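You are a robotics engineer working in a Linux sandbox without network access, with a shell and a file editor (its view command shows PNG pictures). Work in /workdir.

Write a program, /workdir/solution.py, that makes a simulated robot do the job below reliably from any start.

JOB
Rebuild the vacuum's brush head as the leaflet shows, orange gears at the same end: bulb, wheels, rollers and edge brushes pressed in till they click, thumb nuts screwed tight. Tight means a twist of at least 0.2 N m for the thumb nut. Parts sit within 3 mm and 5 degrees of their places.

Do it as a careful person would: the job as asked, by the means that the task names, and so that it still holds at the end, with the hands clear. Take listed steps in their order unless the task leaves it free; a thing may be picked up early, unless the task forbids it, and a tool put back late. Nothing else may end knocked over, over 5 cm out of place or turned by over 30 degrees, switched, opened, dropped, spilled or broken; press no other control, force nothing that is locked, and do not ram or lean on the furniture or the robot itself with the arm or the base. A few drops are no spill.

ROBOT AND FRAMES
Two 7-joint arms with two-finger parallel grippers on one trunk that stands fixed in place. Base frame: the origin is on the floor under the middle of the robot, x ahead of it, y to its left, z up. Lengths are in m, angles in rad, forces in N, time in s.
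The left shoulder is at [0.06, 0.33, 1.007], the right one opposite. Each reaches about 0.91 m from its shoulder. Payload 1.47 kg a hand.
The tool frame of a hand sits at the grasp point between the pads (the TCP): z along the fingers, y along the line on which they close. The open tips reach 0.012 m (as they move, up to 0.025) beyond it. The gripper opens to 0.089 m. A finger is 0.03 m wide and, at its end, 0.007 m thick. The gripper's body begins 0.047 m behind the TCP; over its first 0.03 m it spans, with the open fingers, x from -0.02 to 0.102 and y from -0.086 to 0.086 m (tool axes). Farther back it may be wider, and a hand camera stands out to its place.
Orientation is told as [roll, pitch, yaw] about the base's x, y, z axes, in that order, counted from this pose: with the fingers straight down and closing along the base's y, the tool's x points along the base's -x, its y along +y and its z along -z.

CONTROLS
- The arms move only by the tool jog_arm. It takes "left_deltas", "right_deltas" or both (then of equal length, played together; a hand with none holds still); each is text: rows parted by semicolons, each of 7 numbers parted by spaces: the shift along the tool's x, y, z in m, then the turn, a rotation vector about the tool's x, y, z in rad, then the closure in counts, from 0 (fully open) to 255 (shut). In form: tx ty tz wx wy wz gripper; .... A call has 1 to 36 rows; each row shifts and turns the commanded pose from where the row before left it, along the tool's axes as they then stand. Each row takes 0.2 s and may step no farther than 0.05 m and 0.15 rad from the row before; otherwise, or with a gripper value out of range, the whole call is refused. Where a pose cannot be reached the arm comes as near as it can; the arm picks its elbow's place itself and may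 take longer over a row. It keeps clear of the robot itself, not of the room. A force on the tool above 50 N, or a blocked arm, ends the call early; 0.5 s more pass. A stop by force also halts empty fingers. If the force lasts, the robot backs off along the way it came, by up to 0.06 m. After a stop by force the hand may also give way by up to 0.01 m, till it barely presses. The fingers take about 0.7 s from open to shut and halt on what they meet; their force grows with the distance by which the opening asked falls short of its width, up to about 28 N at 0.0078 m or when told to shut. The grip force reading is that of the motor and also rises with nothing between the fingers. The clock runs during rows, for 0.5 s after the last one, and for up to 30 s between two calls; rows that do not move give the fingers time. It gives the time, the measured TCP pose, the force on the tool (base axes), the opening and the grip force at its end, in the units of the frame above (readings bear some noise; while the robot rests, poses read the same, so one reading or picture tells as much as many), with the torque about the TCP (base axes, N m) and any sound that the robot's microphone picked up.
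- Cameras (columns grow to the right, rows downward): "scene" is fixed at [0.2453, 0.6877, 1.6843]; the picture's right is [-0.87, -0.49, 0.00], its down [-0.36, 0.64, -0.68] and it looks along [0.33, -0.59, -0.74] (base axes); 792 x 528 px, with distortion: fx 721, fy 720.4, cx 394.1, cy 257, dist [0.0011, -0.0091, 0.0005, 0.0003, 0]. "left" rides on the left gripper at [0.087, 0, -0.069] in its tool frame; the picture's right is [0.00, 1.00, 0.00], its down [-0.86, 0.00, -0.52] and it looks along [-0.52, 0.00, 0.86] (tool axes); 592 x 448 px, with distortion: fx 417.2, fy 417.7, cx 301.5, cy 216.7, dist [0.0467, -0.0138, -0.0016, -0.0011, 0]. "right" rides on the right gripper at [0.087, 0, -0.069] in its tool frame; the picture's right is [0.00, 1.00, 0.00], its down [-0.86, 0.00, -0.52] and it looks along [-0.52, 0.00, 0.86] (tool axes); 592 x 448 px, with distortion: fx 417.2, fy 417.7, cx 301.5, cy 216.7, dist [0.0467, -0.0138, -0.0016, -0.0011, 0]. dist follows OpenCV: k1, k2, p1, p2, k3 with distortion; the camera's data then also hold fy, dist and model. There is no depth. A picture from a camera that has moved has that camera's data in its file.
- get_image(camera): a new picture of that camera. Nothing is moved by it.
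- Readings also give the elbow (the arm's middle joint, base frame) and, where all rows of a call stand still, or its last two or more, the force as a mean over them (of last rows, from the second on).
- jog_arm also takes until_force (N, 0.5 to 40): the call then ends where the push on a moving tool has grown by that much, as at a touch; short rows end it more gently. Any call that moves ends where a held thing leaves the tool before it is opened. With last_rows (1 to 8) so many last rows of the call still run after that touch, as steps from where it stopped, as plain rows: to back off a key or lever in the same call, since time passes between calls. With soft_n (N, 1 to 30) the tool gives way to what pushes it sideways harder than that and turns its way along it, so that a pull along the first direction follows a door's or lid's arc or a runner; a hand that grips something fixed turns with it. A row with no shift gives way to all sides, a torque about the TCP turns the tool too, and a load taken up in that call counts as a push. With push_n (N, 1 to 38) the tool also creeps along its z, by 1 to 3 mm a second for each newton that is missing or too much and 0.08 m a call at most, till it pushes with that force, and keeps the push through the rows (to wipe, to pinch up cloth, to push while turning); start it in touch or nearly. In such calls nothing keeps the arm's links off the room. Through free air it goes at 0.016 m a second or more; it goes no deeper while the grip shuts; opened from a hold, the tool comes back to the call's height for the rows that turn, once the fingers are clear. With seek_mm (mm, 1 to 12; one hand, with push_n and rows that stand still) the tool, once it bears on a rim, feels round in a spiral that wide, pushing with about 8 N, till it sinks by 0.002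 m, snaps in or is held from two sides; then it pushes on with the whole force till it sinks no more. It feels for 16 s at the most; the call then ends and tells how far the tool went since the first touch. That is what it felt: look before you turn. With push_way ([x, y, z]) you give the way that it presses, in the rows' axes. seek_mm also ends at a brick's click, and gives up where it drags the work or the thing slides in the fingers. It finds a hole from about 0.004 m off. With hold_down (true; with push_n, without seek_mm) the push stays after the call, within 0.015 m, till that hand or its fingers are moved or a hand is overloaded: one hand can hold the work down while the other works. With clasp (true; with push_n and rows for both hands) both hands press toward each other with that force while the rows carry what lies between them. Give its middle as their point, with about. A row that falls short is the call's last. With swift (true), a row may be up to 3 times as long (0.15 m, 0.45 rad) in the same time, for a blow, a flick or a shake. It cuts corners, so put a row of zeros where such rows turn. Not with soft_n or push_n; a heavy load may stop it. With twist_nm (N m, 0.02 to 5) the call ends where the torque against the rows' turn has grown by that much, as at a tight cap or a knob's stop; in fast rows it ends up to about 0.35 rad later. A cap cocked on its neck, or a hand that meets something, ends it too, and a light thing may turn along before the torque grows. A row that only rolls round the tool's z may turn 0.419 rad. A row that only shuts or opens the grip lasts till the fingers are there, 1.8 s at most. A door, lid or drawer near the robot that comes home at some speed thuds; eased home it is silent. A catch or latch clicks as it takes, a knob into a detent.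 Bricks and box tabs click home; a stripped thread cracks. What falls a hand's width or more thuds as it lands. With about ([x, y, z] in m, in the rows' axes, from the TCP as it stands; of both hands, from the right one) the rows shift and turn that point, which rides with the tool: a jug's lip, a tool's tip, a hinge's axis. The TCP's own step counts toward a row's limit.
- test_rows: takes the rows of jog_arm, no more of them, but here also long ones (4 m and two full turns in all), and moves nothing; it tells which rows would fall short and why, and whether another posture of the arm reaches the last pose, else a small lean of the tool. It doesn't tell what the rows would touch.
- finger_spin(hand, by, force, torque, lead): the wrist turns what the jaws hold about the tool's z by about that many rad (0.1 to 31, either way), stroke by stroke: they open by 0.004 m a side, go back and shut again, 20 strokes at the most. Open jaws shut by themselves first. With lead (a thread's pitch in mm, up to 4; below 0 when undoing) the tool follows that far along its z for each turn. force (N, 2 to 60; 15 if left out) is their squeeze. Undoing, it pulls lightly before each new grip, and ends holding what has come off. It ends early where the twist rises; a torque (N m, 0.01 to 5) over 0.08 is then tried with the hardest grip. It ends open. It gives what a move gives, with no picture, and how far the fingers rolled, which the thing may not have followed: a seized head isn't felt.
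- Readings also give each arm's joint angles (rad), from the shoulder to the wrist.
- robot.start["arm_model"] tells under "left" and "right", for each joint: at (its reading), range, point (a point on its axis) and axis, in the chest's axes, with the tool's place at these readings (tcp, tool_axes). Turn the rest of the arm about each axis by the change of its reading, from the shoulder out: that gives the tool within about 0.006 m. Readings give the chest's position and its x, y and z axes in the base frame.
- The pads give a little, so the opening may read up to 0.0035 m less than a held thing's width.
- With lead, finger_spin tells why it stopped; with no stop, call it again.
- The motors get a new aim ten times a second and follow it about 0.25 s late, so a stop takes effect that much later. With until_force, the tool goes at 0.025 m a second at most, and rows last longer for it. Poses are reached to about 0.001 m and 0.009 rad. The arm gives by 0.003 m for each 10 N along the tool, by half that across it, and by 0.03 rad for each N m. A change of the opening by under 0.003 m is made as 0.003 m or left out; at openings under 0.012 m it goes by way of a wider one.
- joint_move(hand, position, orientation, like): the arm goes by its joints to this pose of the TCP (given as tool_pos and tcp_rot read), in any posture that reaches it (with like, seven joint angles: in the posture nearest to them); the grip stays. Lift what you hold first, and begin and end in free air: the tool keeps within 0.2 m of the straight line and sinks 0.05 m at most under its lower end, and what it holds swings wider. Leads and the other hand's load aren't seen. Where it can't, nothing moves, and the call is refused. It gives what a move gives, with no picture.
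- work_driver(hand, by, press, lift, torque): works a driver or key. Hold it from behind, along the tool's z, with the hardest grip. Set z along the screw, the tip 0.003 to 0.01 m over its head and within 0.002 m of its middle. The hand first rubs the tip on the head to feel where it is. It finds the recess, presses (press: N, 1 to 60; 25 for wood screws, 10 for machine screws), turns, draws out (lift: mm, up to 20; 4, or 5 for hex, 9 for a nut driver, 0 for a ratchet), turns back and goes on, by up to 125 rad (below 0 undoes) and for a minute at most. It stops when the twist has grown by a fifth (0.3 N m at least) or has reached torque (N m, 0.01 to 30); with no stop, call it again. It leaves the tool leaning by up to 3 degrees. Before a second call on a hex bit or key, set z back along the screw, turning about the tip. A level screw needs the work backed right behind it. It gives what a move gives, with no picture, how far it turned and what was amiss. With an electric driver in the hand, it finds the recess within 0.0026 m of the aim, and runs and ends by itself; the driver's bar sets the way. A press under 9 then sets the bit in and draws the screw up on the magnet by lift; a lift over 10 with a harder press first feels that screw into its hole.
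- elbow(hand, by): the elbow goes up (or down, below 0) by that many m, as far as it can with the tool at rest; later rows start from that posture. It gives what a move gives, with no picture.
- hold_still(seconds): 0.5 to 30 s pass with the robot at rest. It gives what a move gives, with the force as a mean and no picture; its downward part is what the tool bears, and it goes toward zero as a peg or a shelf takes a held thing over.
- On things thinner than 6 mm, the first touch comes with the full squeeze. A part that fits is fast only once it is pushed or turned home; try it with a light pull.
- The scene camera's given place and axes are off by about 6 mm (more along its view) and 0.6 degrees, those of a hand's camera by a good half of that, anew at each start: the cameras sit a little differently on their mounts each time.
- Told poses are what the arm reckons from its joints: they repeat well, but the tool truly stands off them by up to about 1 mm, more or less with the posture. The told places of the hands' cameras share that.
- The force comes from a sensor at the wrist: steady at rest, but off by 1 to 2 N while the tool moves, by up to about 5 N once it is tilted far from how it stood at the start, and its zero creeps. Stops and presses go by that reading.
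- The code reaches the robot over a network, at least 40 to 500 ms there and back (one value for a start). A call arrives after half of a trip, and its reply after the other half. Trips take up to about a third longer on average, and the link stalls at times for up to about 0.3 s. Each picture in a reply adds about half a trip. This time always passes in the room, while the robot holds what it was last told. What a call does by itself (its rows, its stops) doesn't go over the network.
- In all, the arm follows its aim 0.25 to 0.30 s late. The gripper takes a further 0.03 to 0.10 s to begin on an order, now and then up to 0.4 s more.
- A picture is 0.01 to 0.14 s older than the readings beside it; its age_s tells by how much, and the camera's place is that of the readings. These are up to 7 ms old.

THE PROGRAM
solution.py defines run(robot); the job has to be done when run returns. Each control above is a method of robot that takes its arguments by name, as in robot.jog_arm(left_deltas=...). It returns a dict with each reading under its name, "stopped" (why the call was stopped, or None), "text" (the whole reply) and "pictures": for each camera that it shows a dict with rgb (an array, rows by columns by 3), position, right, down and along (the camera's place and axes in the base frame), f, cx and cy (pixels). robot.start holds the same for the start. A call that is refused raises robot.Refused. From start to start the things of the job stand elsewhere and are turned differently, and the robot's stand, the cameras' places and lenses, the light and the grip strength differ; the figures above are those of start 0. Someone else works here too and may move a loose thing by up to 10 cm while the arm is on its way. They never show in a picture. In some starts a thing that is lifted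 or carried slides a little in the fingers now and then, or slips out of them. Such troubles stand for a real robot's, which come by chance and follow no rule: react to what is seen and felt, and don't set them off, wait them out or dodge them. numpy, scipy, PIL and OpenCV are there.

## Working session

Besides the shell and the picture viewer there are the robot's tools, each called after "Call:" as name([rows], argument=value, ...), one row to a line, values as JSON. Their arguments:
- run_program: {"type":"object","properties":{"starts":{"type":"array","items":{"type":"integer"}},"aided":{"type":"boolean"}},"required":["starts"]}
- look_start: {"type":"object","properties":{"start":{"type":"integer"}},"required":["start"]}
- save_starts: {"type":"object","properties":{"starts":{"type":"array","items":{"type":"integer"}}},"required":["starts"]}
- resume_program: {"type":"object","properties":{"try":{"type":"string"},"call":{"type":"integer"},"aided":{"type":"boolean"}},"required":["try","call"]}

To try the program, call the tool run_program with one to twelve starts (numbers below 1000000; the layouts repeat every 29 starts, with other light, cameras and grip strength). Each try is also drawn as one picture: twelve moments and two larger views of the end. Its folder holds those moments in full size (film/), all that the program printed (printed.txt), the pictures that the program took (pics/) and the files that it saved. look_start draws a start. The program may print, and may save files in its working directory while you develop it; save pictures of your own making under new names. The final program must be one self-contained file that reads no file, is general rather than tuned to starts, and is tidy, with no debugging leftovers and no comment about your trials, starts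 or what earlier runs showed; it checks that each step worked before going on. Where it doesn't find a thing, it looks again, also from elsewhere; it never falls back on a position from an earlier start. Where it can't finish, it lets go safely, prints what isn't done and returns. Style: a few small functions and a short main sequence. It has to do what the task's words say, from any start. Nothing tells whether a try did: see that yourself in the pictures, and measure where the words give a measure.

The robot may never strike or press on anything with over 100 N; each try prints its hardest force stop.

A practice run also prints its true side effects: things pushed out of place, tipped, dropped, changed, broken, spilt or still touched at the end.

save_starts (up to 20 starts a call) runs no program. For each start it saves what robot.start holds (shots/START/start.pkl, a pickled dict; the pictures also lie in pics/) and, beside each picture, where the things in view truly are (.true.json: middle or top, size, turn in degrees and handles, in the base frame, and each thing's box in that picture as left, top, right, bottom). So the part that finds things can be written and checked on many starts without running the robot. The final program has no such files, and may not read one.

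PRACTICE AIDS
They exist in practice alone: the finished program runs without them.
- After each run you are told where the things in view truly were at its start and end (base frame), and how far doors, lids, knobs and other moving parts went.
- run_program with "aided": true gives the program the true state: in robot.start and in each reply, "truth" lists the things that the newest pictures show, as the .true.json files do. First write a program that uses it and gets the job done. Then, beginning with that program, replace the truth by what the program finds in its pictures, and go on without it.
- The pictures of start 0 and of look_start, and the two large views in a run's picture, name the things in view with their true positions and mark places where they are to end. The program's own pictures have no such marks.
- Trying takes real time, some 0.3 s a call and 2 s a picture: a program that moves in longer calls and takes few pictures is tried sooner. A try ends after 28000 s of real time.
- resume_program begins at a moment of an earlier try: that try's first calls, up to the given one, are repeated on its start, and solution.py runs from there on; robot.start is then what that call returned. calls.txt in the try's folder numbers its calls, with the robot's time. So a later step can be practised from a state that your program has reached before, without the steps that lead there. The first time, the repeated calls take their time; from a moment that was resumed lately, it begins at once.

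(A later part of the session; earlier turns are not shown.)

```bash
cd /workdir; wc -l src/* dev/*.py; cat dev/build.sh
```

```text
   225 src/a_geom.py
   145 src/b_things.py
   222 src/c_view.py
   136 src/d_arm.py
   295 src/e_bench.py
   102 src/f_drag.py
   341 src/g_parts.py
    68 dev/ba.py
    70 dev/base.py
    57 dev/base2.py
    37 dev/brief.py
    17 dev/cam.py
    43 dev/crop.py
     8 dev/e1.py
     7 dev/ed.py
    25 dev/ex1.py
     4 dev/ex10.py
     3 dev/ex11.py
    35 dev/ex12.py
    40 dev/ex2.py
    33 dev/ex3.py
    11 dev/ex4.py
    15 dev/ex5.py
     8 dev/ex6.py
    12 dev/ex7.py
    13 dev/ex8.py
    19 dev/ex9.py
    17 dev/fake.py
    16 dev/lay.py
    15 dev/lay2.py
    24 dev/lg.py
    38 dev/logwrap.py
    68 dev/mf1.py
    69 dev/mf2.py
    15 dev/modelfit.py
    45 dev/models0.py
    22 dev/models1.py
    16 dev/mont.py
    42 dev/off.py
    10 dev/ov.py
    35 dev/refit.py
     5 dev/rep.py
    71 dev/tr.py
     9 dev/z.py
  2508 total
#!/bin/bash
# build.sh [extra files...]: dev build of solution.py with call logging;  build.sh final: the plain one
cd /workdir
if [ "$1" = final ]; then cat src/*.py > solution.py; else cat src/*.py dev/tr.py "$@" dev/logwrap.py > solution.py; fi
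python3 -c "import ast;ast.parse(open('/workdir/solution.py').read())" && wc -l solution.py
```

```bash
cd /workdir; cat src/a_geom* src/b_things*
```

```text
import functools
import itertools
from collections import namedtuple

import cv2
import numpy as np
from scipy.spatial import KDTree
from scipy.spatial.transform import Rotation

MM = 1e-3
TABLE = 0.75                                 # height of the table top
DOWN = np.diag([-1.0, 1.0, -1.0, 1.0])       # a hand with its fingers straight down
X, Y, Z = range(3)


class Trouble(Exception):
    """A step did not work out."""


# ---------------------------------------------------------------- poses (4 x 4, metres)

def shift(x=0.0, y=0.0, z=0.0):
    pose = np.eye(4)
    pose[:3, 3] = x, y, z
    return pose


def turn(x=0.0, y=0.0, z=0.0):
    pose = np.eye(4)
    pose[:3, :3] = cv2.Rodrigues(np.array([x, y, z], float))[0]
    return pose


def at(x=0.0, y=0.0, z=0.0, yaw=0.0):
    """A pose from millimetres and degrees."""
    return shift(x * MM, y * MM, z * MM) @ turn(z=np.radians(yaw))


def nudge(pose, step):
    """A pose shifted, and turned about its own origin, along the axes that it is given in."""
    return shift(*pose[:3, 3] + step[:3]) @ turn(*step[3:]) @ shift(*-pose[:3, 3]) @ pose


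def steps(pose):
    return np.r_[pose[:3, 3], Rotation.from_matrix(pose[:3, :3]).as_rotvec()]


def inv(pose):
    return np.linalg.inv(pose)


def carry(pose, points):
    return np.asarray(points) @ pose[:3, :3].T + pose[:3, 3]


def yaw_of(pose):
    return np.arctan2(pose[1, 0], pose[0, 0])


def raised(pose, by):
    return shift(z=by) @ pose


def apart(a, b):
    """The distance and the angle between two poses."""
    return np.linalg.norm(steps(inv(a) @ b).reshape(2, 3), axis=1)


def wrap(angle):
    return (angle + np.pi) % (2 * np.pi) - np.pi


def unit(vectors):
    return vectors / np.maximum(np.linalg.norm(vectors, axis=-1, keepdims=True), 1e-12)


def best(results):
    """The result with the highest score, which is the first item of each."""
    return max(results, key=lambda result: result[0], default=None)


# ---------------------------------------------------------------- shapes (given in mm)

def box(x, y, z):
    """A box from three ranges; a single number means that far to either side."""
    return [("box", np.array([(-r, r) if np.isscalar(r) else sorted(r) for r in (x, y, z)]).T * MM)]


def rod(axis, span, radius, centre=(0, 0, 0), rims=True):
    span = (-span, span) if np.isscalar(span) else span
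    middle = np.array(centre, float)
    middle[axis] = np.mean(span)
    return [("rod", (axis, middle * MM, radius * MM, np.ptp(span) / 2 * MM, rims))]


def ball(centre, radius):
    return [("ball", (np.array(centre) * MM, radius * MM))]


def pocket(x, y, half_x, half_y, z, wall):
    """Four walls round an opening."""
    return [solid for s in (-1, 1) for solid in
            box((x + s * half_x, x + s * (half_x + wall)), (y - half_y - wall, y + half_y + wall), z)
            + box((x - half_x, x + half_x), (y + s * half_y, y + s * (half_y + wall)), z)]


def forks(x, y, apart, half_y, notch, z):
    """Two notched plates for an axle; z is their foot, the notch's floor and their top."""
    return [solid for px in (x - apart, x + apart) for solid in
            box((px - 1.5, px + 1.5), (y - half_y, y + half_y), z[:2])
            + box((px - 1.5, px + 1.5), (y - half_y, y - notch), z[1:])
            + box((px - 1.5, px + 1.5), (y + notch, y + half_y), z[1:])]


def spread(length, pitch):
    count = max(int(length / pitch + 0.637), 1)
    return (np.arange(count) + 0.5) / count


class Shape:
    """Boxes, rods and balls: gives points on their outlines and tells what they hide."""

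    def __init__(self, solids, pitch=2.0):
        self.pitch = pitch * MM
        self.boxes = np.array([s for kind, s in solids if kind == "box"]).reshape(-1, 2, 3)
        self.rods = [s for kind, s in solids if kind == "rod"]
        self.balls = [s for kind, s in solids if kind == "ball"]
        edges = [np.zeros((0, 6))] + [self.box_edges(*b) for b in self.boxes]
        self.edges = np.vstack(edges + [self.rod_rims(*r[:4]) for r in self.rods if r[4]])
        self.skin = np.unique(np.vstack([self.outline(eye)[:, :3] for eye in np.r_[np.eye(3), 1 - np.eye(3), [[1, 1, -1]]]]), axis=0)
        self.radius, self.low, self.high = np.linalg.norm(self.skin, axis=1).max(), self.skin.min(0), self.skin.max(0)

    def box_edges(self, low, high):
        edges = []
        for axis, a, b in itertools.product(range(3), (low, high), (low, high)):
            along = low[axis] + spread(high[axis] - low[axis], self.pitch) * (high[axis] - low[axis])
            edge = np.zeros((len(along), 6))
            edge[:, axis], edge[:, axis + 3] = along, 1
            edge[:, (axis + 1) % 3], edge[:, (axis + 2) % 3] = a[(axis + 1) % 3], b[(axis + 2) % 3]
            sides = np.delete(np.eye(3), axis, 0) * 0.05 * MM
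            filled = sum(self.holds(edge[:, :3] + s @ sides) * 1 for s in np.array([[1, 1], [1, -1], [-1, 1], [-1, -1]]))
            edges.append(edge[filled % 2 == 1])         # seams within a flat face don't show
        return np.vstack(edges)

    def holds(self, points):
        return ((points[:, None] > self.boxes[:, 0]) & (points[:, None] < self.boxes[:, 1])).all(2).any(1)

    def circle(self, middle, radius, u, v):
        angle = 2 * np.pi * spread(max(2 * np.pi * radius, 8 * self.pitch), self.pitch)[:, None]
        return np.c_[middle + radius * (np.cos(angle) * u + np.sin(angle) * v), np.cos(angle) * v - np.sin(angle) * u]

    def rod_rims(self, axis, middle, radius, half):
        along, u, v = np.roll(np.eye(3), -axis, 0)
        return np.vstack([self.circle(middle + s * half * along, radius, u, v) for s in (-1, 1)])

    def outline(self, eye):
        """Rows of point and tangent on all edges, with the silhouettes seen from eye."""
        lines = [self.edges]
        for axis, middle, radius, half, _ in self.rods:
            along = np.eye(3)[axis]
            out = (eye - middle) * (1 - along)
            cos = min(radius / max(np.linalg.norm(out), 1e-9), 1)
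            line = middle + (2 * spread(2 * half, self.pitch)[:, None] - 1) * half * along
            for side in (-1, 1):
                normal = cos * unit(out) + side * np.sqrt(1 - cos ** 2) * np.cross(along, unit(out))
                lines.append(np.c_[line + radius * normal, np.tile(along, (len(line), 1))])
        for middle, radius in self.balls:
            sight = unit(eye - middle)
            u = unit(np.cross(sight, [0.6, 0.8, 0]))
            lines.append(self.circle(middle, radius, u, np.cross(sight, u)))
        return np.vstack(lines)

    def near(self, points, margin):
        """Which of the points lie within a margin of the shape's bounds."""
        return ((points > self.low - margin) & (points < self.high + margin)).all(1)

    def distance(self, points):
        """How far each point is from the shape (below 0 inside)."""
        beyond = [np.maximum(self.boxes[:, 0] - points[:, None], points[:, None] - self.boxes[:, 1])]
        for axis, middle, radius, half, _ in self.rods:
            out = np.linalg.norm(np.delete(points - middle, axis, 1), axis=1) - radius
            beyond.append(np.c_[out, np.abs(points - middle)[:, axis] - half, out * 0 - 1][:, None])
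        for middle, radius in self.balls:
            beyond.append(np.c_[np.linalg.norm(points - middle, axis=1) - radius, -np.ones((len(points), 2))][:, None])
        beyond = np.hstack(beyond)
        return (np.linalg.norm(np.maximum(beyond, 0), axis=2) + np.minimum(beyond.max(2), 0)).min(1)

    def hides(self, points, eye):
        """Which of the points lie behind the shape, seen from eye."""
        skin, ray = 0.1 * MM, eye - points + 1e-9

        def slab(low, high, start, way):
            a, b = (low - start) / way, (high - start) / way
            return np.minimum(a, b), np.maximum(a, b)

        def round_span(start, way, radius):
            a, b = (way * way).sum(1), (start * way).sum(1)
            gap = b * b - a * ((start * start).sum(1) - radius ** 2)
            root = np.sqrt(np.abs(gap)) * np.sign(gap)
            return (-b - root) / a, (-b + root) / a

        enter, leave = slab(self.boxes[:, 0] + skin, self.boxes[:, 1] - skin, points[:, None], ray[:, None])
        hidden = (np.maximum(enter.max(2), 0) < np.minimum(leave.min(2), 1)).any(1)
        for axis, middle, radius, half, _ in self.rods:
            across, start = 1 - np.eye(3)[axis], points - middle
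            a, b = round_span(start * across, ray * across, radius - skin)
            c, d = slab(skin - half, half - skin, start[:, axis], ray[:, axis])
            hidden |= np.maximum(np.maximum(a, c), 0) < np.minimum(np.minimum(b, d), 1)
        for middle, radius in self.balls:
            a, b = round_span(points - middle, ray, radius - skin)
            hidden |= np.maximum(a, 0) < b
        return hidden


def gap(shape, pose, things, enough=0.0):
    """The least distance from a shape to any of the things, told up to 12 mm, and no further down than enough."""
    least = 0.012
    for thing in things:
        relative = inv(pose) @ thing.pose
        if least < enough or not shape.near(relative[None, :3, 3], thing.shape.radius + least).any():
            continue
        for solid, points in (shape, carry(relative, thing.shape.skin)), (thing.shape, carry(inv(relative), shape.skin)):
            near = points[solid.near(points, least)]
            least = min(solid.distance(near).min(), least) if len(near) else least
    return least


# ---------------------------------------------------------------- the things of the job
# Millimetres. In the shell, x runs to the gears' end, y to the rear wheels and z up.

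def mirrored(half):
    return half(-1) + half(1)


def tray(half_x, half_y):
    return box(half_x, half_y, (0, 4)) + pocket(0, 0, half_x - 3, half_y - 3, (4, 11.3), 3)


SHELL = (box(140, 95, (0, 4.2)) + box(140, (92, 95), (4, 44)) + pocket(-50, 30, 30.8, 1.6, (4, 15), 2.6)
         + pocket(50, 26, 36.3, 19.3, (4, 18), 2.6) + box((13.7, 86.3), (6.7, 45.3), (4, 8)) + rod(Z, (4, 13.6), 8.9, (0, -69, 0))
         + forks(102, -1.1, 7.5, 7.7, 3.25, (4, 22, 31.6))
         + mirrored(lambda s: box((s * 137, s * 140), 95, (4, 44)) + box((s * 46.4, s * 140), (-95, -92), (4, 44))
                    + box((s * 46.4, s * 55), (-87.8, -84.8), (4, 44)) + box((s * 52.2, s * 55), (-95, -84.8), (4, 44))
                    + box((s * 140, s * 144), 93, (6, 19.6)) + pocket(s * 119, -33, 7, 14, (4, 20), 2.6)
                    + forks(s * 115, 67, 9.5, 7.7, 3.25, (4, 39.4, 48.3))
                    + rod(Z, (4, 44), 7.2, (s * 50, 73, 0)) + rod(Z, (44, 59), 3.1, (s * 50, 73, 0))))
DRIVE_TRAY = (tray(125, 165) + pocket(72.5, 10, 30.6, 1.4, (4, 12.4), 2.8) + pocket(47.5, 62, 52, 2, (4, 12.4), 2.8)
              + pocket(38.5, 128.5, 35.3, 18.7, (4, 12.4), 2.8) + rod(Z, (4, 11.4), 8.9, (-17.5, 0, 0))
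              + forks(-22.5, -64.6, 7.5, 7.5, 3.2, (4, 20.5, 26.4))
              + mirrored(lambda s: pocket(65 + s * 27.5, -55, 6.5, 13.5, (4, 12.4), 2.8)
                         + forks(40 + s * 37.5, -124.6, 9.4, 7.6, 3.2, (4, 26.2, 32.6))
                         + box((-93, -77), (s * 114.3, s * 117.3), (4, 24))))
SOLE_TRAY = (tray(152.5, 165) + pocket(0, -72, 61.2, 2.7, (4, 12.2), 2.4)
             + mirrored(lambda s: forks(s * 105, -80, 14.3, 6, 2.8, (4, 13.7, 18.9))
                        + box((s * 76, s * 84), (-25, 141), (4, 12))))
PLATE = (box(140.2, (-95.2, -54.9), (0, 3)) + box(140.2, (-11.1, 41.2), (0, 3)) + box(97.2, (41, 69.8), (0, 3))
         + box(97.2, (76.3, 95.2), (0, 3)) + box(46.8, (41, 95.2), (0, 3)) + pocket(0, 3, 60.8, 2.7, (3, 13), 2.9)
         + mirrored(lambda s: box((s * 110.9, s * 140.2), (-95.2, 41.2), (0, 3)) + box((s * 53.2, s * 97.2), (41, 95.2), (0, 3))
                    + pocket(s * 127, -33.1, 7.1, 15.6, (3, 12.2), 2.9) + forks(s * 75, -75, 14.5, 6.4, 2.8, (3, 10.4, 16.6))))
BOARD = box(30, 1, 18.7) + box(3.5, 3, (-1, 5)) + mirrored(lambda s: box((s * 15, s * 25), 2.8, (-5, 6)))
BULB = rod(Z, (1, 8.8), 7.2, rims=False) + ball((0, 0, 8.8), 7.2) + ball((0, 0, 1), 7.2) + rod(Z, (-16, -5), 5)
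IDLER = rod(X, 5.2, 15.1) + rod(X, 11.8, 2.4)
BLOCK = box(6.1, 13.1, (-20, 10.2)) + mirrored(lambda s: box(6.1, (s * 4.8, s * 13.1), (10.2, 20)))
MOTOR = rod(X, (-35, -27.3), 18.3) + rod(X, (-27.3, 34.6), 18.1) + rod(X, (34.6, 45.4), 2) + rod(X, (45.4, 56), 9.6)
LENS = box(51.2, 1.6, 20)
ROLL = rod(X, (-108, 97.5), 16.2) + rod(X, (97.5, 108.7), 17) + rod(X, 123.5, 3.7)
WHEEL = rod(X, 6.6, 22.4) + rod(X, 7, 12.8) + rod(X, 12.8, 2.5)
NUT = rod(Z, 6, 13) + rod(Z, (5.9, 6.05), 2.6)
ROLLER = rod(X, 11.9, 8.2) + rod(X, 17.8, 1.8, rims=False)
SQUEEGEE = box(59.8, 2, 10.5)
BRUSH = box(5.7, 14.7, (-9.3, 6.3)) + box(3.8, 12.6, (6.3, 9.7))

# Each thing's main colour, as the logarithms of red and of blue over green.
HUES = {"shell": (-0.23, -0.28), "drive tray": (-0.12, 0.17), "sole tray": (0.21, -0.31), "circuit board": (-0.42, -0.33),
        "bulb": (0.06, -0.05), "idler gear": (0.1, -0.14), "bearing block": (0.1, -0.14), "motor": (0.15, -0.2),
        "lens": (0.3, -0.7), "brush roll": (0.36, -0.44), "rear wheel": (0.06, -0.03), "sole plate": (0.11, -0.11),
        "thumb nut": (0.14, -0.16), "front roller": (-0.33, 0.33), "squeegee": (0.94, -0.28), "edge brush": (0.6, -0.68)}


class Frame:
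    """A pose that rides on another frame, or stands by itself. What is loose lies flat on a floor, in any turn."""

    def __init__(self, base=None, local=np.eye(4), loose=False):
        self.base, self.local, self.loose = base, local, loose

    @property
    def ground(self):
        return np.eye(4) if self.base is None else self.base.pose

    @property
    def pose(self):
        return self.ground @ self.local

    def put(self, pose, base):
        self.base = base
        self.local = inv(self.ground) @ pose

    def rides_on(self, frame):
        return self is frame or (self.base is not None and self.base.rides_on(frame))


class Thing(Frame):
    """A frame with a shape, the turns about z that leave it the same, and the attitudes in which it may lie loose."""

    def __init__(self, name, solids, base, local=np.eye(4), turns=(0,), rests=(), loose=False):
        super().__init__(base, local, loose)
        self.name, self.shape, self.rests = name, Shape(solids), [turn(), *rests]
        self.turns = [at(yaw=yaw) for yaw in turns]
        self.sure = 0.5 if len(turns) > 2 else 0.37        # the support from which it counts as seen

    @property
    def points(self):
        return carry(self.pose, self.shape.skin)


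# The fingers close along that axis of the part, on that width, with their tips at that height over the spot.
Grip = namedtuple("Grip", "axis width tips spot", defaults=[(0, 0, 0)])


class Part(Thing):
    """A thing with its seat and the grips that take it there.

    For a part that lies astray there are further grips, the rolls about x that leave it the same,
    and the attitudes in which it stays standing when it is let go.
    """

    def __init__(self, name, solids, base, local, seat, grips, odd_grips=(), rolls=(0,), stands=(turn(),), clicks=False,
                 turns=(0, 180), **options):
        super().__init__(name, solids, base, local, turns, **options)
        self.seat, self.grips, self.odd_grips, self.stands, self.clicks = seat, grips, [*grips, *odd_grips], stands, clicks
        self.alike = np.array([same @ turn(x=np.radians(roll)) for same in self.turns for roll in rolls])


def parts_in_order(shell, drive, sole):
    """The parts in the order of the leaflet's steps."""
    both, any_angle = (1, -1), range(0, 360, 20)

    def ends(axis, width, tips, x):
        return [Grip(axis, width, tips, (s * x, 0, 0)) for s in both]

    plate = Part("sole plate", PLATE, sole, at(0, 58, 12.3), Frame(shell, at(z=44)), [Grip(Y, 11.2, 1.5, (0, 3, 3))],
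                 turns=[0], stands=(), loose=True)
    return [
        Part("circuit board", BOARD, drive, at(72.5, 10, 23), Frame(shell, at(-50, 30, 23)), [Grip(Y, 6, -5)],
             [Grip(X, 60, -1.5, (0, 0, -8)), *ends(Z, 37.4, -1.5, 29)], turns=[0], stands=()),
        Part("bulb", BULB, drive, at(-17.5, 0, 20.2), Frame(shell, at(0, -69, 20.2)), [Grip(Y, 14.2, -4.5), Grip(Y, 14.2, -2, (0, 0, 4))],
             [Grip(Y, 10, -3, (0, 0, -19))], turns=any_angle, stands=(), clicks=True),
        Part("idler gear", IDLER, drive, at(-22.5, -64.6, 23), Frame(shell, at(102, -1.1, 27.5)), [Grip(Y, 30, -10), Grip(Y, 30, -3)],
             [Grip(X, 10.4, 4)], rolls=any_angle),
        *[Part("bearing block", BLOCK, drive, at(65 + s * 27.5, -55, 24.1), Frame(shell, at(s * 119, -33, 24.2)),
               [Grip(Y, 26.2, 0), Grip(X, 12.2, 11.8)],
               [Grip(axis, width, -1, (0, 0, z)) for axis, width in ((Y, 26.2), (X, 12.2)) for z in (8, -8)]) for s in both],
        Part("motor", MOTOR, drive, at(38.5, 128.5, 22), Frame(shell, at(50, 26, 26)), [Grip(Y, 36.2, -6.5)],
             ends(Y, 36.2, -4, 18), turns=[0], rolls=any_angle),
        Part("lens", LENS, drive, at(47.5, 62, 24.1), Frame(shell, at(0, -90, 24.2)), [Grip(Y, 3.2, 0)],
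             [*ends(Z, 40, -0.5, 40), *ends(Y, 3.2, 0, 35)], rolls=(0, 180), stands=()),
        Part("brush roll", ROLL, drive, at(-85, 0, 27.8, 90), Frame(shell, at(0, -33, 39)), [Grip(Y, 34.5, -11)],
             [Grip(Y, 34.5, -4), *ends(Y, 34.5, -4, 35)], turns=[0], rolls=any_angle),
        *[Part("rear wheel", WHEEL, drive, at(40 + s * 37.5, -124.6, 28.9), Frame(shell, at(s * 115, 67, 42.5)),
               [Grip(X, 13.6, 8)], [Grip(Y, 44.8, -4)], rolls=any_angle, clicks=True) for s in both],
        plate,
        *[Part("thumb nut", NUT, sole, at(z=10.2), Frame(shell, at(s * 50, 73, 54.5)), [Grip(Y, 26, -4.5)],
               [Grip(Y, 26, 0, (0, 0, 2))], turns=any_angle, rolls=(0, 180), loose=True) for s in both],
        *[Part("front roller", ROLLER, sole, at(s * 105, -80, 15.8), Frame(plate, at(s * 75, -75, 12.2)),
               [Grip(Y, 16.4, -7), Grip(Y, 16.4, -2)], rolls=any_angle, clicks=True) for s in both],
        Part("squeegee", SQUEEGEE, sole, at(0, -72, 14.3), Frame(plate, at(0, 3, 13.5)), [Grip(Y, 4, 1.5)],
             [*ends(Z, 21, -0.9, 42), *ends(Y, 4, 0, 40)], rolls=(0, 180), stands=()),
        *[Part("edge brush", BRUSH, sole, at(z=13.3), Frame(plate, at(s * 127, -33.1, 12.3)),
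               [Grip(Y, 29.4, 1), Grip(X, 11.4, 1), Grip(Y, 29.4, 0, (0, 0, 3))], [Grip(X, 11.4, -3), Grip(Z, 19, -3)],
               rests=[turn(y=np.pi / 2)], stands=[turn(y=-0.26)], loose=True, clicks=True) for s in both]]
```

```bash
cd /workdir; cat src/c_view* src/d_arm*
```

```text
# ---------------------------------------------------------------- pictures and model fitting

MOUNT = np.array([[0, -0.856, -0.517, 0.0867],       # a hand's camera in its tool frame
                  [1, 0, 0, 0],
                  [0, -0.517, 0.856, -0.0692],
                  [0, 0, 0, 1.0]])


def tip_reach(opening):
    """How far the finger tips stand beyond the TCP."""
    return np.interp(opening, [0, 0.02, 0.04, 0.06, 0.075, 0.089], [0.025, 0.0249, 0.0237, 0.0209, 0.0173, 0.012])


@functools.cache
def hand_shape(opening_mm, grown=0):
    """The fingers, the gripper with its camera and the wrist, in the tool frame."""
    inner, tip = opening_mm / 2 - grown, tip_reach(opening_mm * MM) / MM + grown
    sections = [(10, 7, 0, 3), (13, 7, 3, 6), (15.5, 7, 6, 38), (12, 14, 9.5, 38), (16, 17, 38, 80), (9, 30, 50, 58), (9, 50, 58, 80)]
    fingers = mirrored(lambda s: [solid for wide, thick, start, end in sections for solid in
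                                  box(wide + grown, (s * inner, s * (inner + thick + 2 * grown)), (tip - end, tip - start))])
    body = box((-20, 50), max(60, inner + 42), (-77, -47)) + box((50, 102), 50, (-95, -47)) + rod(Z, (-250, -77), 48)
    return Shape(fingers) if grown else Shape(fingers + body, pitch=3)


class View:
    """A picture with its camera's lens and pose, and the hand that is in the way."""

    def __init__(self, picture, mount, tool, opening):
        self.focal = np.array([picture["f"], picture.get("fy", picture["f"])])
        self.centre = np.array([picture["cx"], picture["cy"]])
        self.dist = np.array(picture.get("dist", np.zeros(5)), float)
        self.mount, self.tool, self.fingers = mount, tool, hand_shape(round(opening / MM), grown=1)
        tones = np.log(cv2.GaussianBlur(picture["rgb"].astype(np.float32), (0, 0), 0.8) + 12)
        grey = tones.mean(2, keepdims=True)
        self.tones = np.dstack([grey, cv2.GaussianBlur(tones - grey, (0, 0), 0.7) * 1.3])
        dx, dy = (cv2.Sobel(self.tones, cv2.CV_32F, *order, scale=1 / 8) for order in ((1, 0), (0, 1)))
        strength = (dx * dx + dy * dy).sum(2, keepdims=True) + 0.04 ** 2
        self.grain = np.dstack([(dx * dx - dy * dy).sum(2), 2 * (dx * dy).sum(2)]) / strength
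        self.hues, self.gates = (tones - tones[..., 1:2])[..., ::2], {}

    def gate(self, thing):
        """Where the picture has a thing's colour, or is right next to it (0 to 1)."""
        if thing.name not in self.gates:
            hue = np.float32(HUES[thing.name])
            off = np.linalg.norm(self.hues - hue, axis=2) / (0.13 + 0.2 * np.linalg.norm(hue))
            fringe = 2 + int((0.004 if thing.name == "edge brush" else 0.001) / self.pixel_size(thing.pose[:3, 3]))
            self.gates[thing.name] = cv2.dilate((2 - off).clip(0, 1), np.ones((2 * fringe + 1,) * 2))
        return self.gates[thing.name]

    @property
    def camera(self):
        return self.tool @ self.mount.local

    def pixels(self, points):
        x, y, z = carry(inv(self.camera), points).T
        x, y = (np.array([x, y]) / np.maximum(z, 1e-3)).clip(-1.2, 1.2)
        (k1, k2, p1, p2, k3), r = self.dist, x * x + y * y
        radial = 1 + r * (k1 + r * (k2 + r * k3))
        return self.centre + self.focal * np.c_[x * radial + 2 * p1 * x * y + p2 * (r + 2 * x * x),
                                                y * radial + 2 * p2 * x * y + p1 * (r + 2 * y * y)]

    def pixel_size(self, point):
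        return np.linalg.norm(point - self.camera[:3, 3], axis=-1) / self.focal[0]

    def outline(self, thing, scene, spacing=3, framed=True):
        """Points so many pixels apart on what is in sight of a thing's outline (in its own frame), with their normals in the picture."""
        pose = thing.pose
        lines = thing.shape.outline((inv(pose) @ self.camera)[:3, 3])
        lines = lines[np.arange(0, len(lines), max(spacing * self.pixel_size(pose[:3, 3]) / thing.shape.pitch, 1)).astype(int)]
        points = carry(pose, lines[:, :3])
        pixels = self.pixels(points)
        way = self.pixels(carry(pose, lines[:, :3] + lines[:, 3:] * MM)) - pixels
        keep = np.linalg.norm(way, axis=1) * self.pixel_size(points) > 0.3 * MM
        screens = [(other.shape, other.pose) for other in scene]
        if framed:
            keep &= ((pixels > 4) & (pixels < np.array(self.tones.shape[1::-1]) - 5)).all(1)
            screens.append((self.fingers, self.tool))
        for shape, place in screens:
            back = inv(place)
            keep[keep] = ~shape.hides(carry(back, points[keep]), (back @ self.camera)[:3, 3])
        return lines[keep, :3], unit(way[keep, ::-1] * [1, -1])

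    def blot_out(self, things):
        """Disregard the edges that these things account for."""
        clear = np.ones(self.grain.shape[:2], np.uint8)
        for _, thing, points, _ in traces([self], things, things):
            for pixel in np.rint(self.pixels(carry(thing.pose, points))).astype(int).tolist():
                cv2.circle(clear, pixel, 3, 0, -1)
        self.grain *= clear[..., None]

    def edge_field(self, things, grid, cell):
        """For eight directions, how much the picture shows an edge of these things' colours at each point of a grid."""
        gate = np.max([self.gate(thing) for thing in things], axis=0)[..., None]
        grain = cv2.GaussianBlur(self.grain * gate, (0, 0), max(0.5 * cell / self.pixel_size(grid.mean((0, 1, 2))), 0.5))
        grain = np.array([sample(grain, self.pixels(layer.reshape(-1, 3)).reshape(*layer.shape[:2], 2)) for layer in grid])
        return np.array([np.rint(grain @ np.float32([40 * np.cos(way), 40 * np.sin(way)])) for way in np.arange(8) * np.pi / 4], np.int16)

    def nearest_edges(self, thing, pixels, normals, reach):
        """The offset to the likeliest edge along each normal, and how clear that edge is (0 to 1)."""
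        offsets = np.arange(-reach - 0.5, reach + 0.6, 0.5)

        def tones(out, aside):
            return sample(self.tones, (pixels + aside * normals[:, ::-1] * [1, -1])[:, None] + (offsets + out)[:, None] * normals[:, None])

        contrast = np.linalg.norm(sum(tones(0.7, aside) - tones(-0.7, aside) for aside in (-1.5, 0, 1.5)), axis=2) / 4.2
        before, middle, after = contrast[:, :-2], contrast[:, 1:-1], contrast[:, 2:]
        clear = (middle >= before) * (middle > after) * middle ** 2 / (middle ** 2 + 0.05 ** 2)
        clear *= sample(self.gate(thing), pixels[:, None] + offsets[1:-1, None] * normals[:, None])
        best = np.arange(len(pixels)), (clear * np.exp(-(offsets[1:-1] / reach) ** 2)).argmax(1)
        bend = np.maximum(2 * middle - before - after, 1e-9)[best]
        return offsets[1:-1][best[1]] + (0.25 * (after - before)[best] / bend).clip(-0.5, 0.5), clear[best]


def sample(image, pixels):
    return cv2.remap(image, pixels.astype(np.float32), None, cv2.INTER_LINEAR)


def doubled(normals):
    """Directions at twice the angle, so that opposite ones are alike; a view's grain is told in this way."""
    return np.c_[normals[:, 0] ** 2 - normals[:, 1] ** 2, 2 * normals[:, 0] * normals[:, 1]]


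def traces(views, shown, scene, **options):
    found = [(view, thing, *view.outline(thing, scene, **options)) for view in views for thing in shown]
    return [trace for trace in found if len(trace[2])]


def support(view, shown, scene, strict=True):
    """How well a picture's edges bear out the outlines of these things: near 0 by chance, 1 at best.

    If strict, the direction in which they do so least counts most, so that one long edge is not enough.
    """
    found, sought = np.zeros((2, 2)), 2.5 * np.eye(2)
    for _, thing, points, normals in traces([view], shown, scene):
        pixels = view.pixels(carry(thing.pose, points))[None]
        votes = (sample(view.grain, pixels)[0] * doubled(normals)).sum(1) * sample(view.gate(thing), pixels)[0]
        found, sought = found + normals.T * votes @ normals, sought + normals.T @ normals
    return np.sort(np.linalg.eigvals(np.linalg.solve(sought, found)).real) @ [0.7, 0.3] if strict else found.trace() / sought.trace()


def fit(views, shown, scene, free, reaches=(4, 3, 2.5, 2, 2)):
    """Move the free frames till the shown things' outlines lie on the pictures' edges.

    free tells for each frame how far it may be off (in mm and degrees, along the axes of what it rides on).
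    """
    stiffness = np.concatenate([np.array(slack) * np.repeat([MM, np.pi / 180], 3) + 1e-6 for slack in free.values()]) ** -2
    moved, outlines = np.zeros(len(stiffness)), traces(views, shown, scene)
    for reach in reaches:
        normal_matrix, pull = np.diag(stiffness), -stiffness * moved
        for view, thing, points, normals in outlines:
            points, camera = carry(thing.pose, points), view.camera
            offsets, clear = view.nearest_edges(thing, view.pixels(points), normals, reach)
            local = carry(inv(camera), points)
            push = np.c_[normals, -(normals * local[:, :2]).sum(1) / local[:, 2]] * view.focal[0] / local[:, 2:] @ camera[:3, :3].T
            slopes = []
            for frame in free:
                sign, axes, pose = (-1, view.tool, camera) if frame is view.mount else (thing.rides_on(frame), frame.ground, frame.pose)
                slopes += [sign * push @ axes[:3, :3], sign * np.cross(points - pose[:3, 3], push) @ axes[:3, :3]]
            slopes, weights = np.hstack(slopes), 0.3 * clear / (1 + (offsets / (0.35 * reach)) ** 2) ** 2
            normal_matrix += slopes.T @ (slopes * weights[:, None])
            pull += slopes.T @ (weights * offsets)
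        step = np.linalg.solve(normal_matrix, pull)
        moved += step
        for frame, part in zip(free, step.reshape(-1, 6)):
            frame.local = nudge(frame.local, part)


def search(views, frame, shown, poses, reach, cell, count, allowed=None):
    """The likeliest poses of a frame: each of these is slid through a grid of cells, by up to reach along the base's axes."""
    origin, start, outlines = poses[0][:3, 3], frame.local, []
    radius = max(np.linalg.norm((thing.pose - frame.pose)[:3, 3]) + thing.shape.radius for thing in shown)
    for pose in poses:
        frame.put(pose, frame.base)
        found = traces(views, shown, shown, spacing=radius / 11 / views[0].pixel_size(origin), framed=max(reach) < 0.03)
        outlines.append(np.vstack([np.zeros((0, 5))] + [
            np.c_[np.full(len(points), views.index(view)), np.rint(np.arctan2(*normals.T[::-1]) * 8 / np.pi) % 8,
                  np.rint((carry(thing.pose, points) - origin) / cell)[:, ::-1]] for view, thing, points, normals in found]).astype(int))
    frame.local, slide = start, np.ceil(np.array(reach[::-1]) / cell).astype(int)
    low, high = (pick(np.vstack(outlines)[:, 2:], axis=0, initial=0) for pick in (np.min, np.max))

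    def cells(first, last):
        return origin + cell * (np.indices(last - first + 1).transpose(1, 2, 3, 0) + first)[..., ::-1]

    fields = [view.edge_field(shown, cells(low - slide, high + slide), cell) for view in views]
    places, (deep, wide, long), barred, peaks = cells(-slide, slide), 2 * slide + 1, -5000, []
    blank = np.zeros((deep, wide, long), np.int16)
    if allowed:
        blank[~allowed(places.reshape(-1, 3)).reshape(blank.shape)] = barred
    for pose, outline in zip(poses, outlines):
        score = blank.copy()
        if allowed:
            score[places[:, 0, 0, 2] + (outline[:, 2].min(initial=0) + 1) * cell < TABLE] = barred
        for view, way, k, j, i in (outline - [0, 0, *low]).tolist():
            score += fields[view][way, k:k + deep, j:j + wide, i:i + long]
        for _ in range(3):
            peak = np.unravel_index(score.argmax(), score.shape)
            peaks.append((score[peak] / (len(outline) + 10), shift(*places[peak] - origin) @ pose))
            score[tuple(slice(max(index - 2, 0), index + 3) for index in peak)] = barred
    return varied(*map(np.array, zip(*peaks)), count, 1.5 * cell, radius)


def varied(scores, poses, count, least, radius):
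    """So many well-scoring poses that are not much alike, and rather not all in one place."""
    chosen = []
    while len(chosen) < count and scores.max() > -1000:
        chosen.append(poses[scores.argmax()])
        distances = np.linalg.norm((poses - chosen[-1])[:, :3, 3], axis=1)
        angles = np.linalg.norm((poses - chosen[-1])[:, :3, :3], axis=(1, 2)) / 2 ** 0.5
        scores = np.where(distances + 0.5 * radius * angles < least, -np.inf, scores * np.where(distances < radius, 0.88, 1))
    return chosen


def swept(pose, sweep, step):
    """A pose turned about the vertical by up to sweep either way, in steps."""
    return [nudge(pose, np.eye(6)[5] * angle) for angle in np.linspace(-sweep, sweep, 2 * int(sweep / step + 0.99) + 1)]


def glide(view, thing, shown, span, sweep, cell, count):
    """The likeliest poses of a thing that may have slid on the level by span, and turned by sweep."""
    return search([view], thing, shown, swept(thing.pose, sweep, 1.5 * cell / thing.shape.radius), (span, span, 0), cell, count)


# ---------------------------------------------------------------- arms

HOVER = TABLE + 0.145        # at this height of the TCP, a held part clears everything on the table


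def hand_pose(point, yaw, lean=(0, 0)):
    """A hand turned by yaw (at pi its camera is on the far side), then leant by a level rotation vector."""
    return shift(*point) @ turn(*lean) @ turn(z=yaw) @ DOWN


def lean_of(pose):
    axis = np.cross([0, 0, -1.0], pose[:3, 2])
    return unit(axis)[:2] * np.arctan2(np.linalg.norm(axis), -pose[2, 2])


class Arm(Frame):
    """One arm with its gripper and camera; as a frame, it is the measured tool pose."""

    def __init__(self, robot, side):
        super().__init__()
        self.robot, self.side, self.sign = robot, side, 1 if side == "left" else -1
        model, chest = robot.start["arm_model"][side], np.array(robot.start["chest position"])
        self.zero, self.limits = np.array(model["at"]), np.array(model["range"])
        self.pivots, self.axes = np.array(model["point"]) + chest, unit(np.array(model["axis"], float))
        self.zero_tool = shift(*(chest + model["tcp"])) @ turn(*Rotation.from_matrix(np.array(model["tool_axes"]).T).as_rotvec())
        self.shoulder = chest + [0.06, self.sign * 0.33, 0]
        self.mount = Frame(local=MOUNT)
        self.home = hand_pose([0.42, self.sign * 0.42, TABLE + 0.23], np.pi)
        self.closure = self.clicks = 0
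        self.note(robot.start)
        self.aim = self.pose

    def note(self, reply):
        self.reply = reply
        self.clicks += "snap" in reply.get("heard", "")
        self.local = shift(*self.read("tool_pos")) @ turn(*Rotation.from_euler("xyz", self.read("tcp_rot")).as_rotvec()) @ DOWN

    def read(self, name):
        return self.reply[f"{self.side}_{name}"]

    def holds(self, width):
        return max(width - 0.005, 0.001) < self.read("gripper_width") < width + 0.004

    def bearing(self, pose):
        return np.arctan2(*(pose[:3, 3] - self.shoulder)[1::-1])

    def heading(self, pose):
        """The hand's yaw, counted so that the wrist's stop is never crossed between two headings."""
        yaw = yaw_of(turn(*-lean_of(pose)) @ pose @ DOWN)
        return self.bearing(pose) + (yaw - self.bearing(pose)) % (2 * np.pi)

    def posture(self, pose):
        """The joint angles for a pose with the elbow up, or None where it is not within easy reach."""
        bearing = self.bearing(pose)
        angles = np.array([-self.sign * bearing, 0.6, 0, 1.5, 0, 0.9, self.sign * (self.heading(pose) - bearing - np.pi)])
        for _ in range(20):
            link, axes, pivots = np.eye(4), [], []
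            for axis, pivot, angle in zip(self.axes, self.pivots, angles - self.zero):
                axes.append(link[:3, :3] @ axis)
                pivots.append(carry(link, pivot))
                link = link @ shift(*pivot) @ turn(*axis * angle) @ shift(*-pivot)
            tool = link @ self.zero_tool
            miss = np.r_[(pose - tool)[:3, 3], steps(pose @ inv(tool))[3:], -angles[2]]
            if np.abs(miss).max() < 1e-3:
                within = (angles > self.limits[:, 0] + 0.1).all() and (angles < self.limits[:, 1] - 0.1).all()
                return angles if within and angles[3] > 0.62 and abs(angles[6]) < 2.8 else None
            slopes = np.vstack([np.cross(axes, tool[:3, 3] - pivots).T, np.transpose(axes), np.eye(7)[2]])
            step = np.linalg.solve(slopes.T @ slopes + 1e-4 * np.eye(7), slopes.T @ miss)
            angles += step / max(1, 2 * np.abs(step).max())
        return None

    def reaches(self, *poses):
        return all(self.posture(pose) is not None for pose in poses)

    def settle(self, pose):
        """Go through free air to a pose, taking the elbow-up posture."""
        self.note(self.robot.joint_move(hand=self.side, position=pose[:3, 3].tolist(), like=self.posture(pose).tolist(),
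                                        orientation=Rotation.from_matrix((pose @ DOWN)[:3, :3]).as_euler("xyz").tolist()))
        self.aim = pose

    def between(self, start, goal, pace):
        a, b = (np.r_[pose[:3, 3], self.heading(pose), lean_of(pose)] for pose in (start, goal))
        size = max(np.linalg.norm((b - a)[:3]) / pace, (abs(b[3] - a[3]) + np.linalg.norm((b - a)[4:])) / 0.14)
        return [hand_pose(c[:3], c[3], c[4:]) for c in np.linspace(a, b, int(size + 1.999))[1:]]

    def jog(self, path, **options):
        rows = ";".join(" ".join(f"{x:.6f}" for x in steps(inv(a) @ b)) + f" {self.closure}" for a, b in zip(path, path[1:]))
        self.note(self.robot.jog_arm(**{f"{self.side}_deltas": rows}, **options))
        self.aim = self.pose
        return not self.reply["stopped"] and not any("out of reach" in key for key in self.reply)

    def move(self, *goals, pace=0.045, opening=None, **options):
        """Go through these poses; tells whether the last one was reached without a stop."""
        if opening is not None:
            self.closure = round(255 * np.clip(1 - opening / 0.089, 0, 1))
        path = [self.aim]
        for goal in goals:
            path += self.between(path[-1], goal, pace)
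        path += path * (len(path) == 1)
        if not all(self.jog(path[first:first + 37], **options) for first in range(0, len(path) - 1, 36)):
            return False
        if (apart(path[-1], self.pose) < [0.002, 0.02]).all():      # so small a miss is mostly chance
            self.aim = nudge(path[-1], 0.35 * np.r_[(self.pose - path[-1])[:3, 3], steps(self.pose @ inv(path[-1]))[3:]])
        return True

    def push(self, newtons, *path, **options):
        """Bear down with that force, on the way through these poses and for a moment at the last."""
        path = [self.pose, *path]
        self.jog(path + path[-1:] * 4, push_n=newtons, push_way=(self.pose[:3, :3].T @ [0, 0, -1]).tolist(), **options)

    def ease(self):
        """Take the strain out of the arm after a push."""
        self.push(2, soft_n=1)

    def rise(self, by, pace=0.045):
        return self.move(raised(self.pose, by), pace=pace)

    def travel(self, goal, opening=None):
        """Go up, across and down to a pose."""
        free = self.move(*[raised(pose, max(HOVER - pose[2, 3], 0)) for pose in (self.pose, goal)], goal, opening=opening)
        if free and apart(self.pose, goal)[0] > 0.003:
            self.move(goal)
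        if apart(self.pose, goal)[0] > 0.01:
            raise Trouble(f"the {self.side} arm was stopped on its way: {self.reply['stopped']}")

    def park(self):
        if apart(self.aim, self.home)[0] > 0.01:
            self.travel(self.home)
            if abs(self.read("joint angles")[2]) > 0.25:
                self.settle(self.home)

    def look(self):
        picture = self.robot.get_image(camera=self.side)["pictures"][self.side]
        return View(picture, self.mount, self.pose, self.read("gripper_width"))
```

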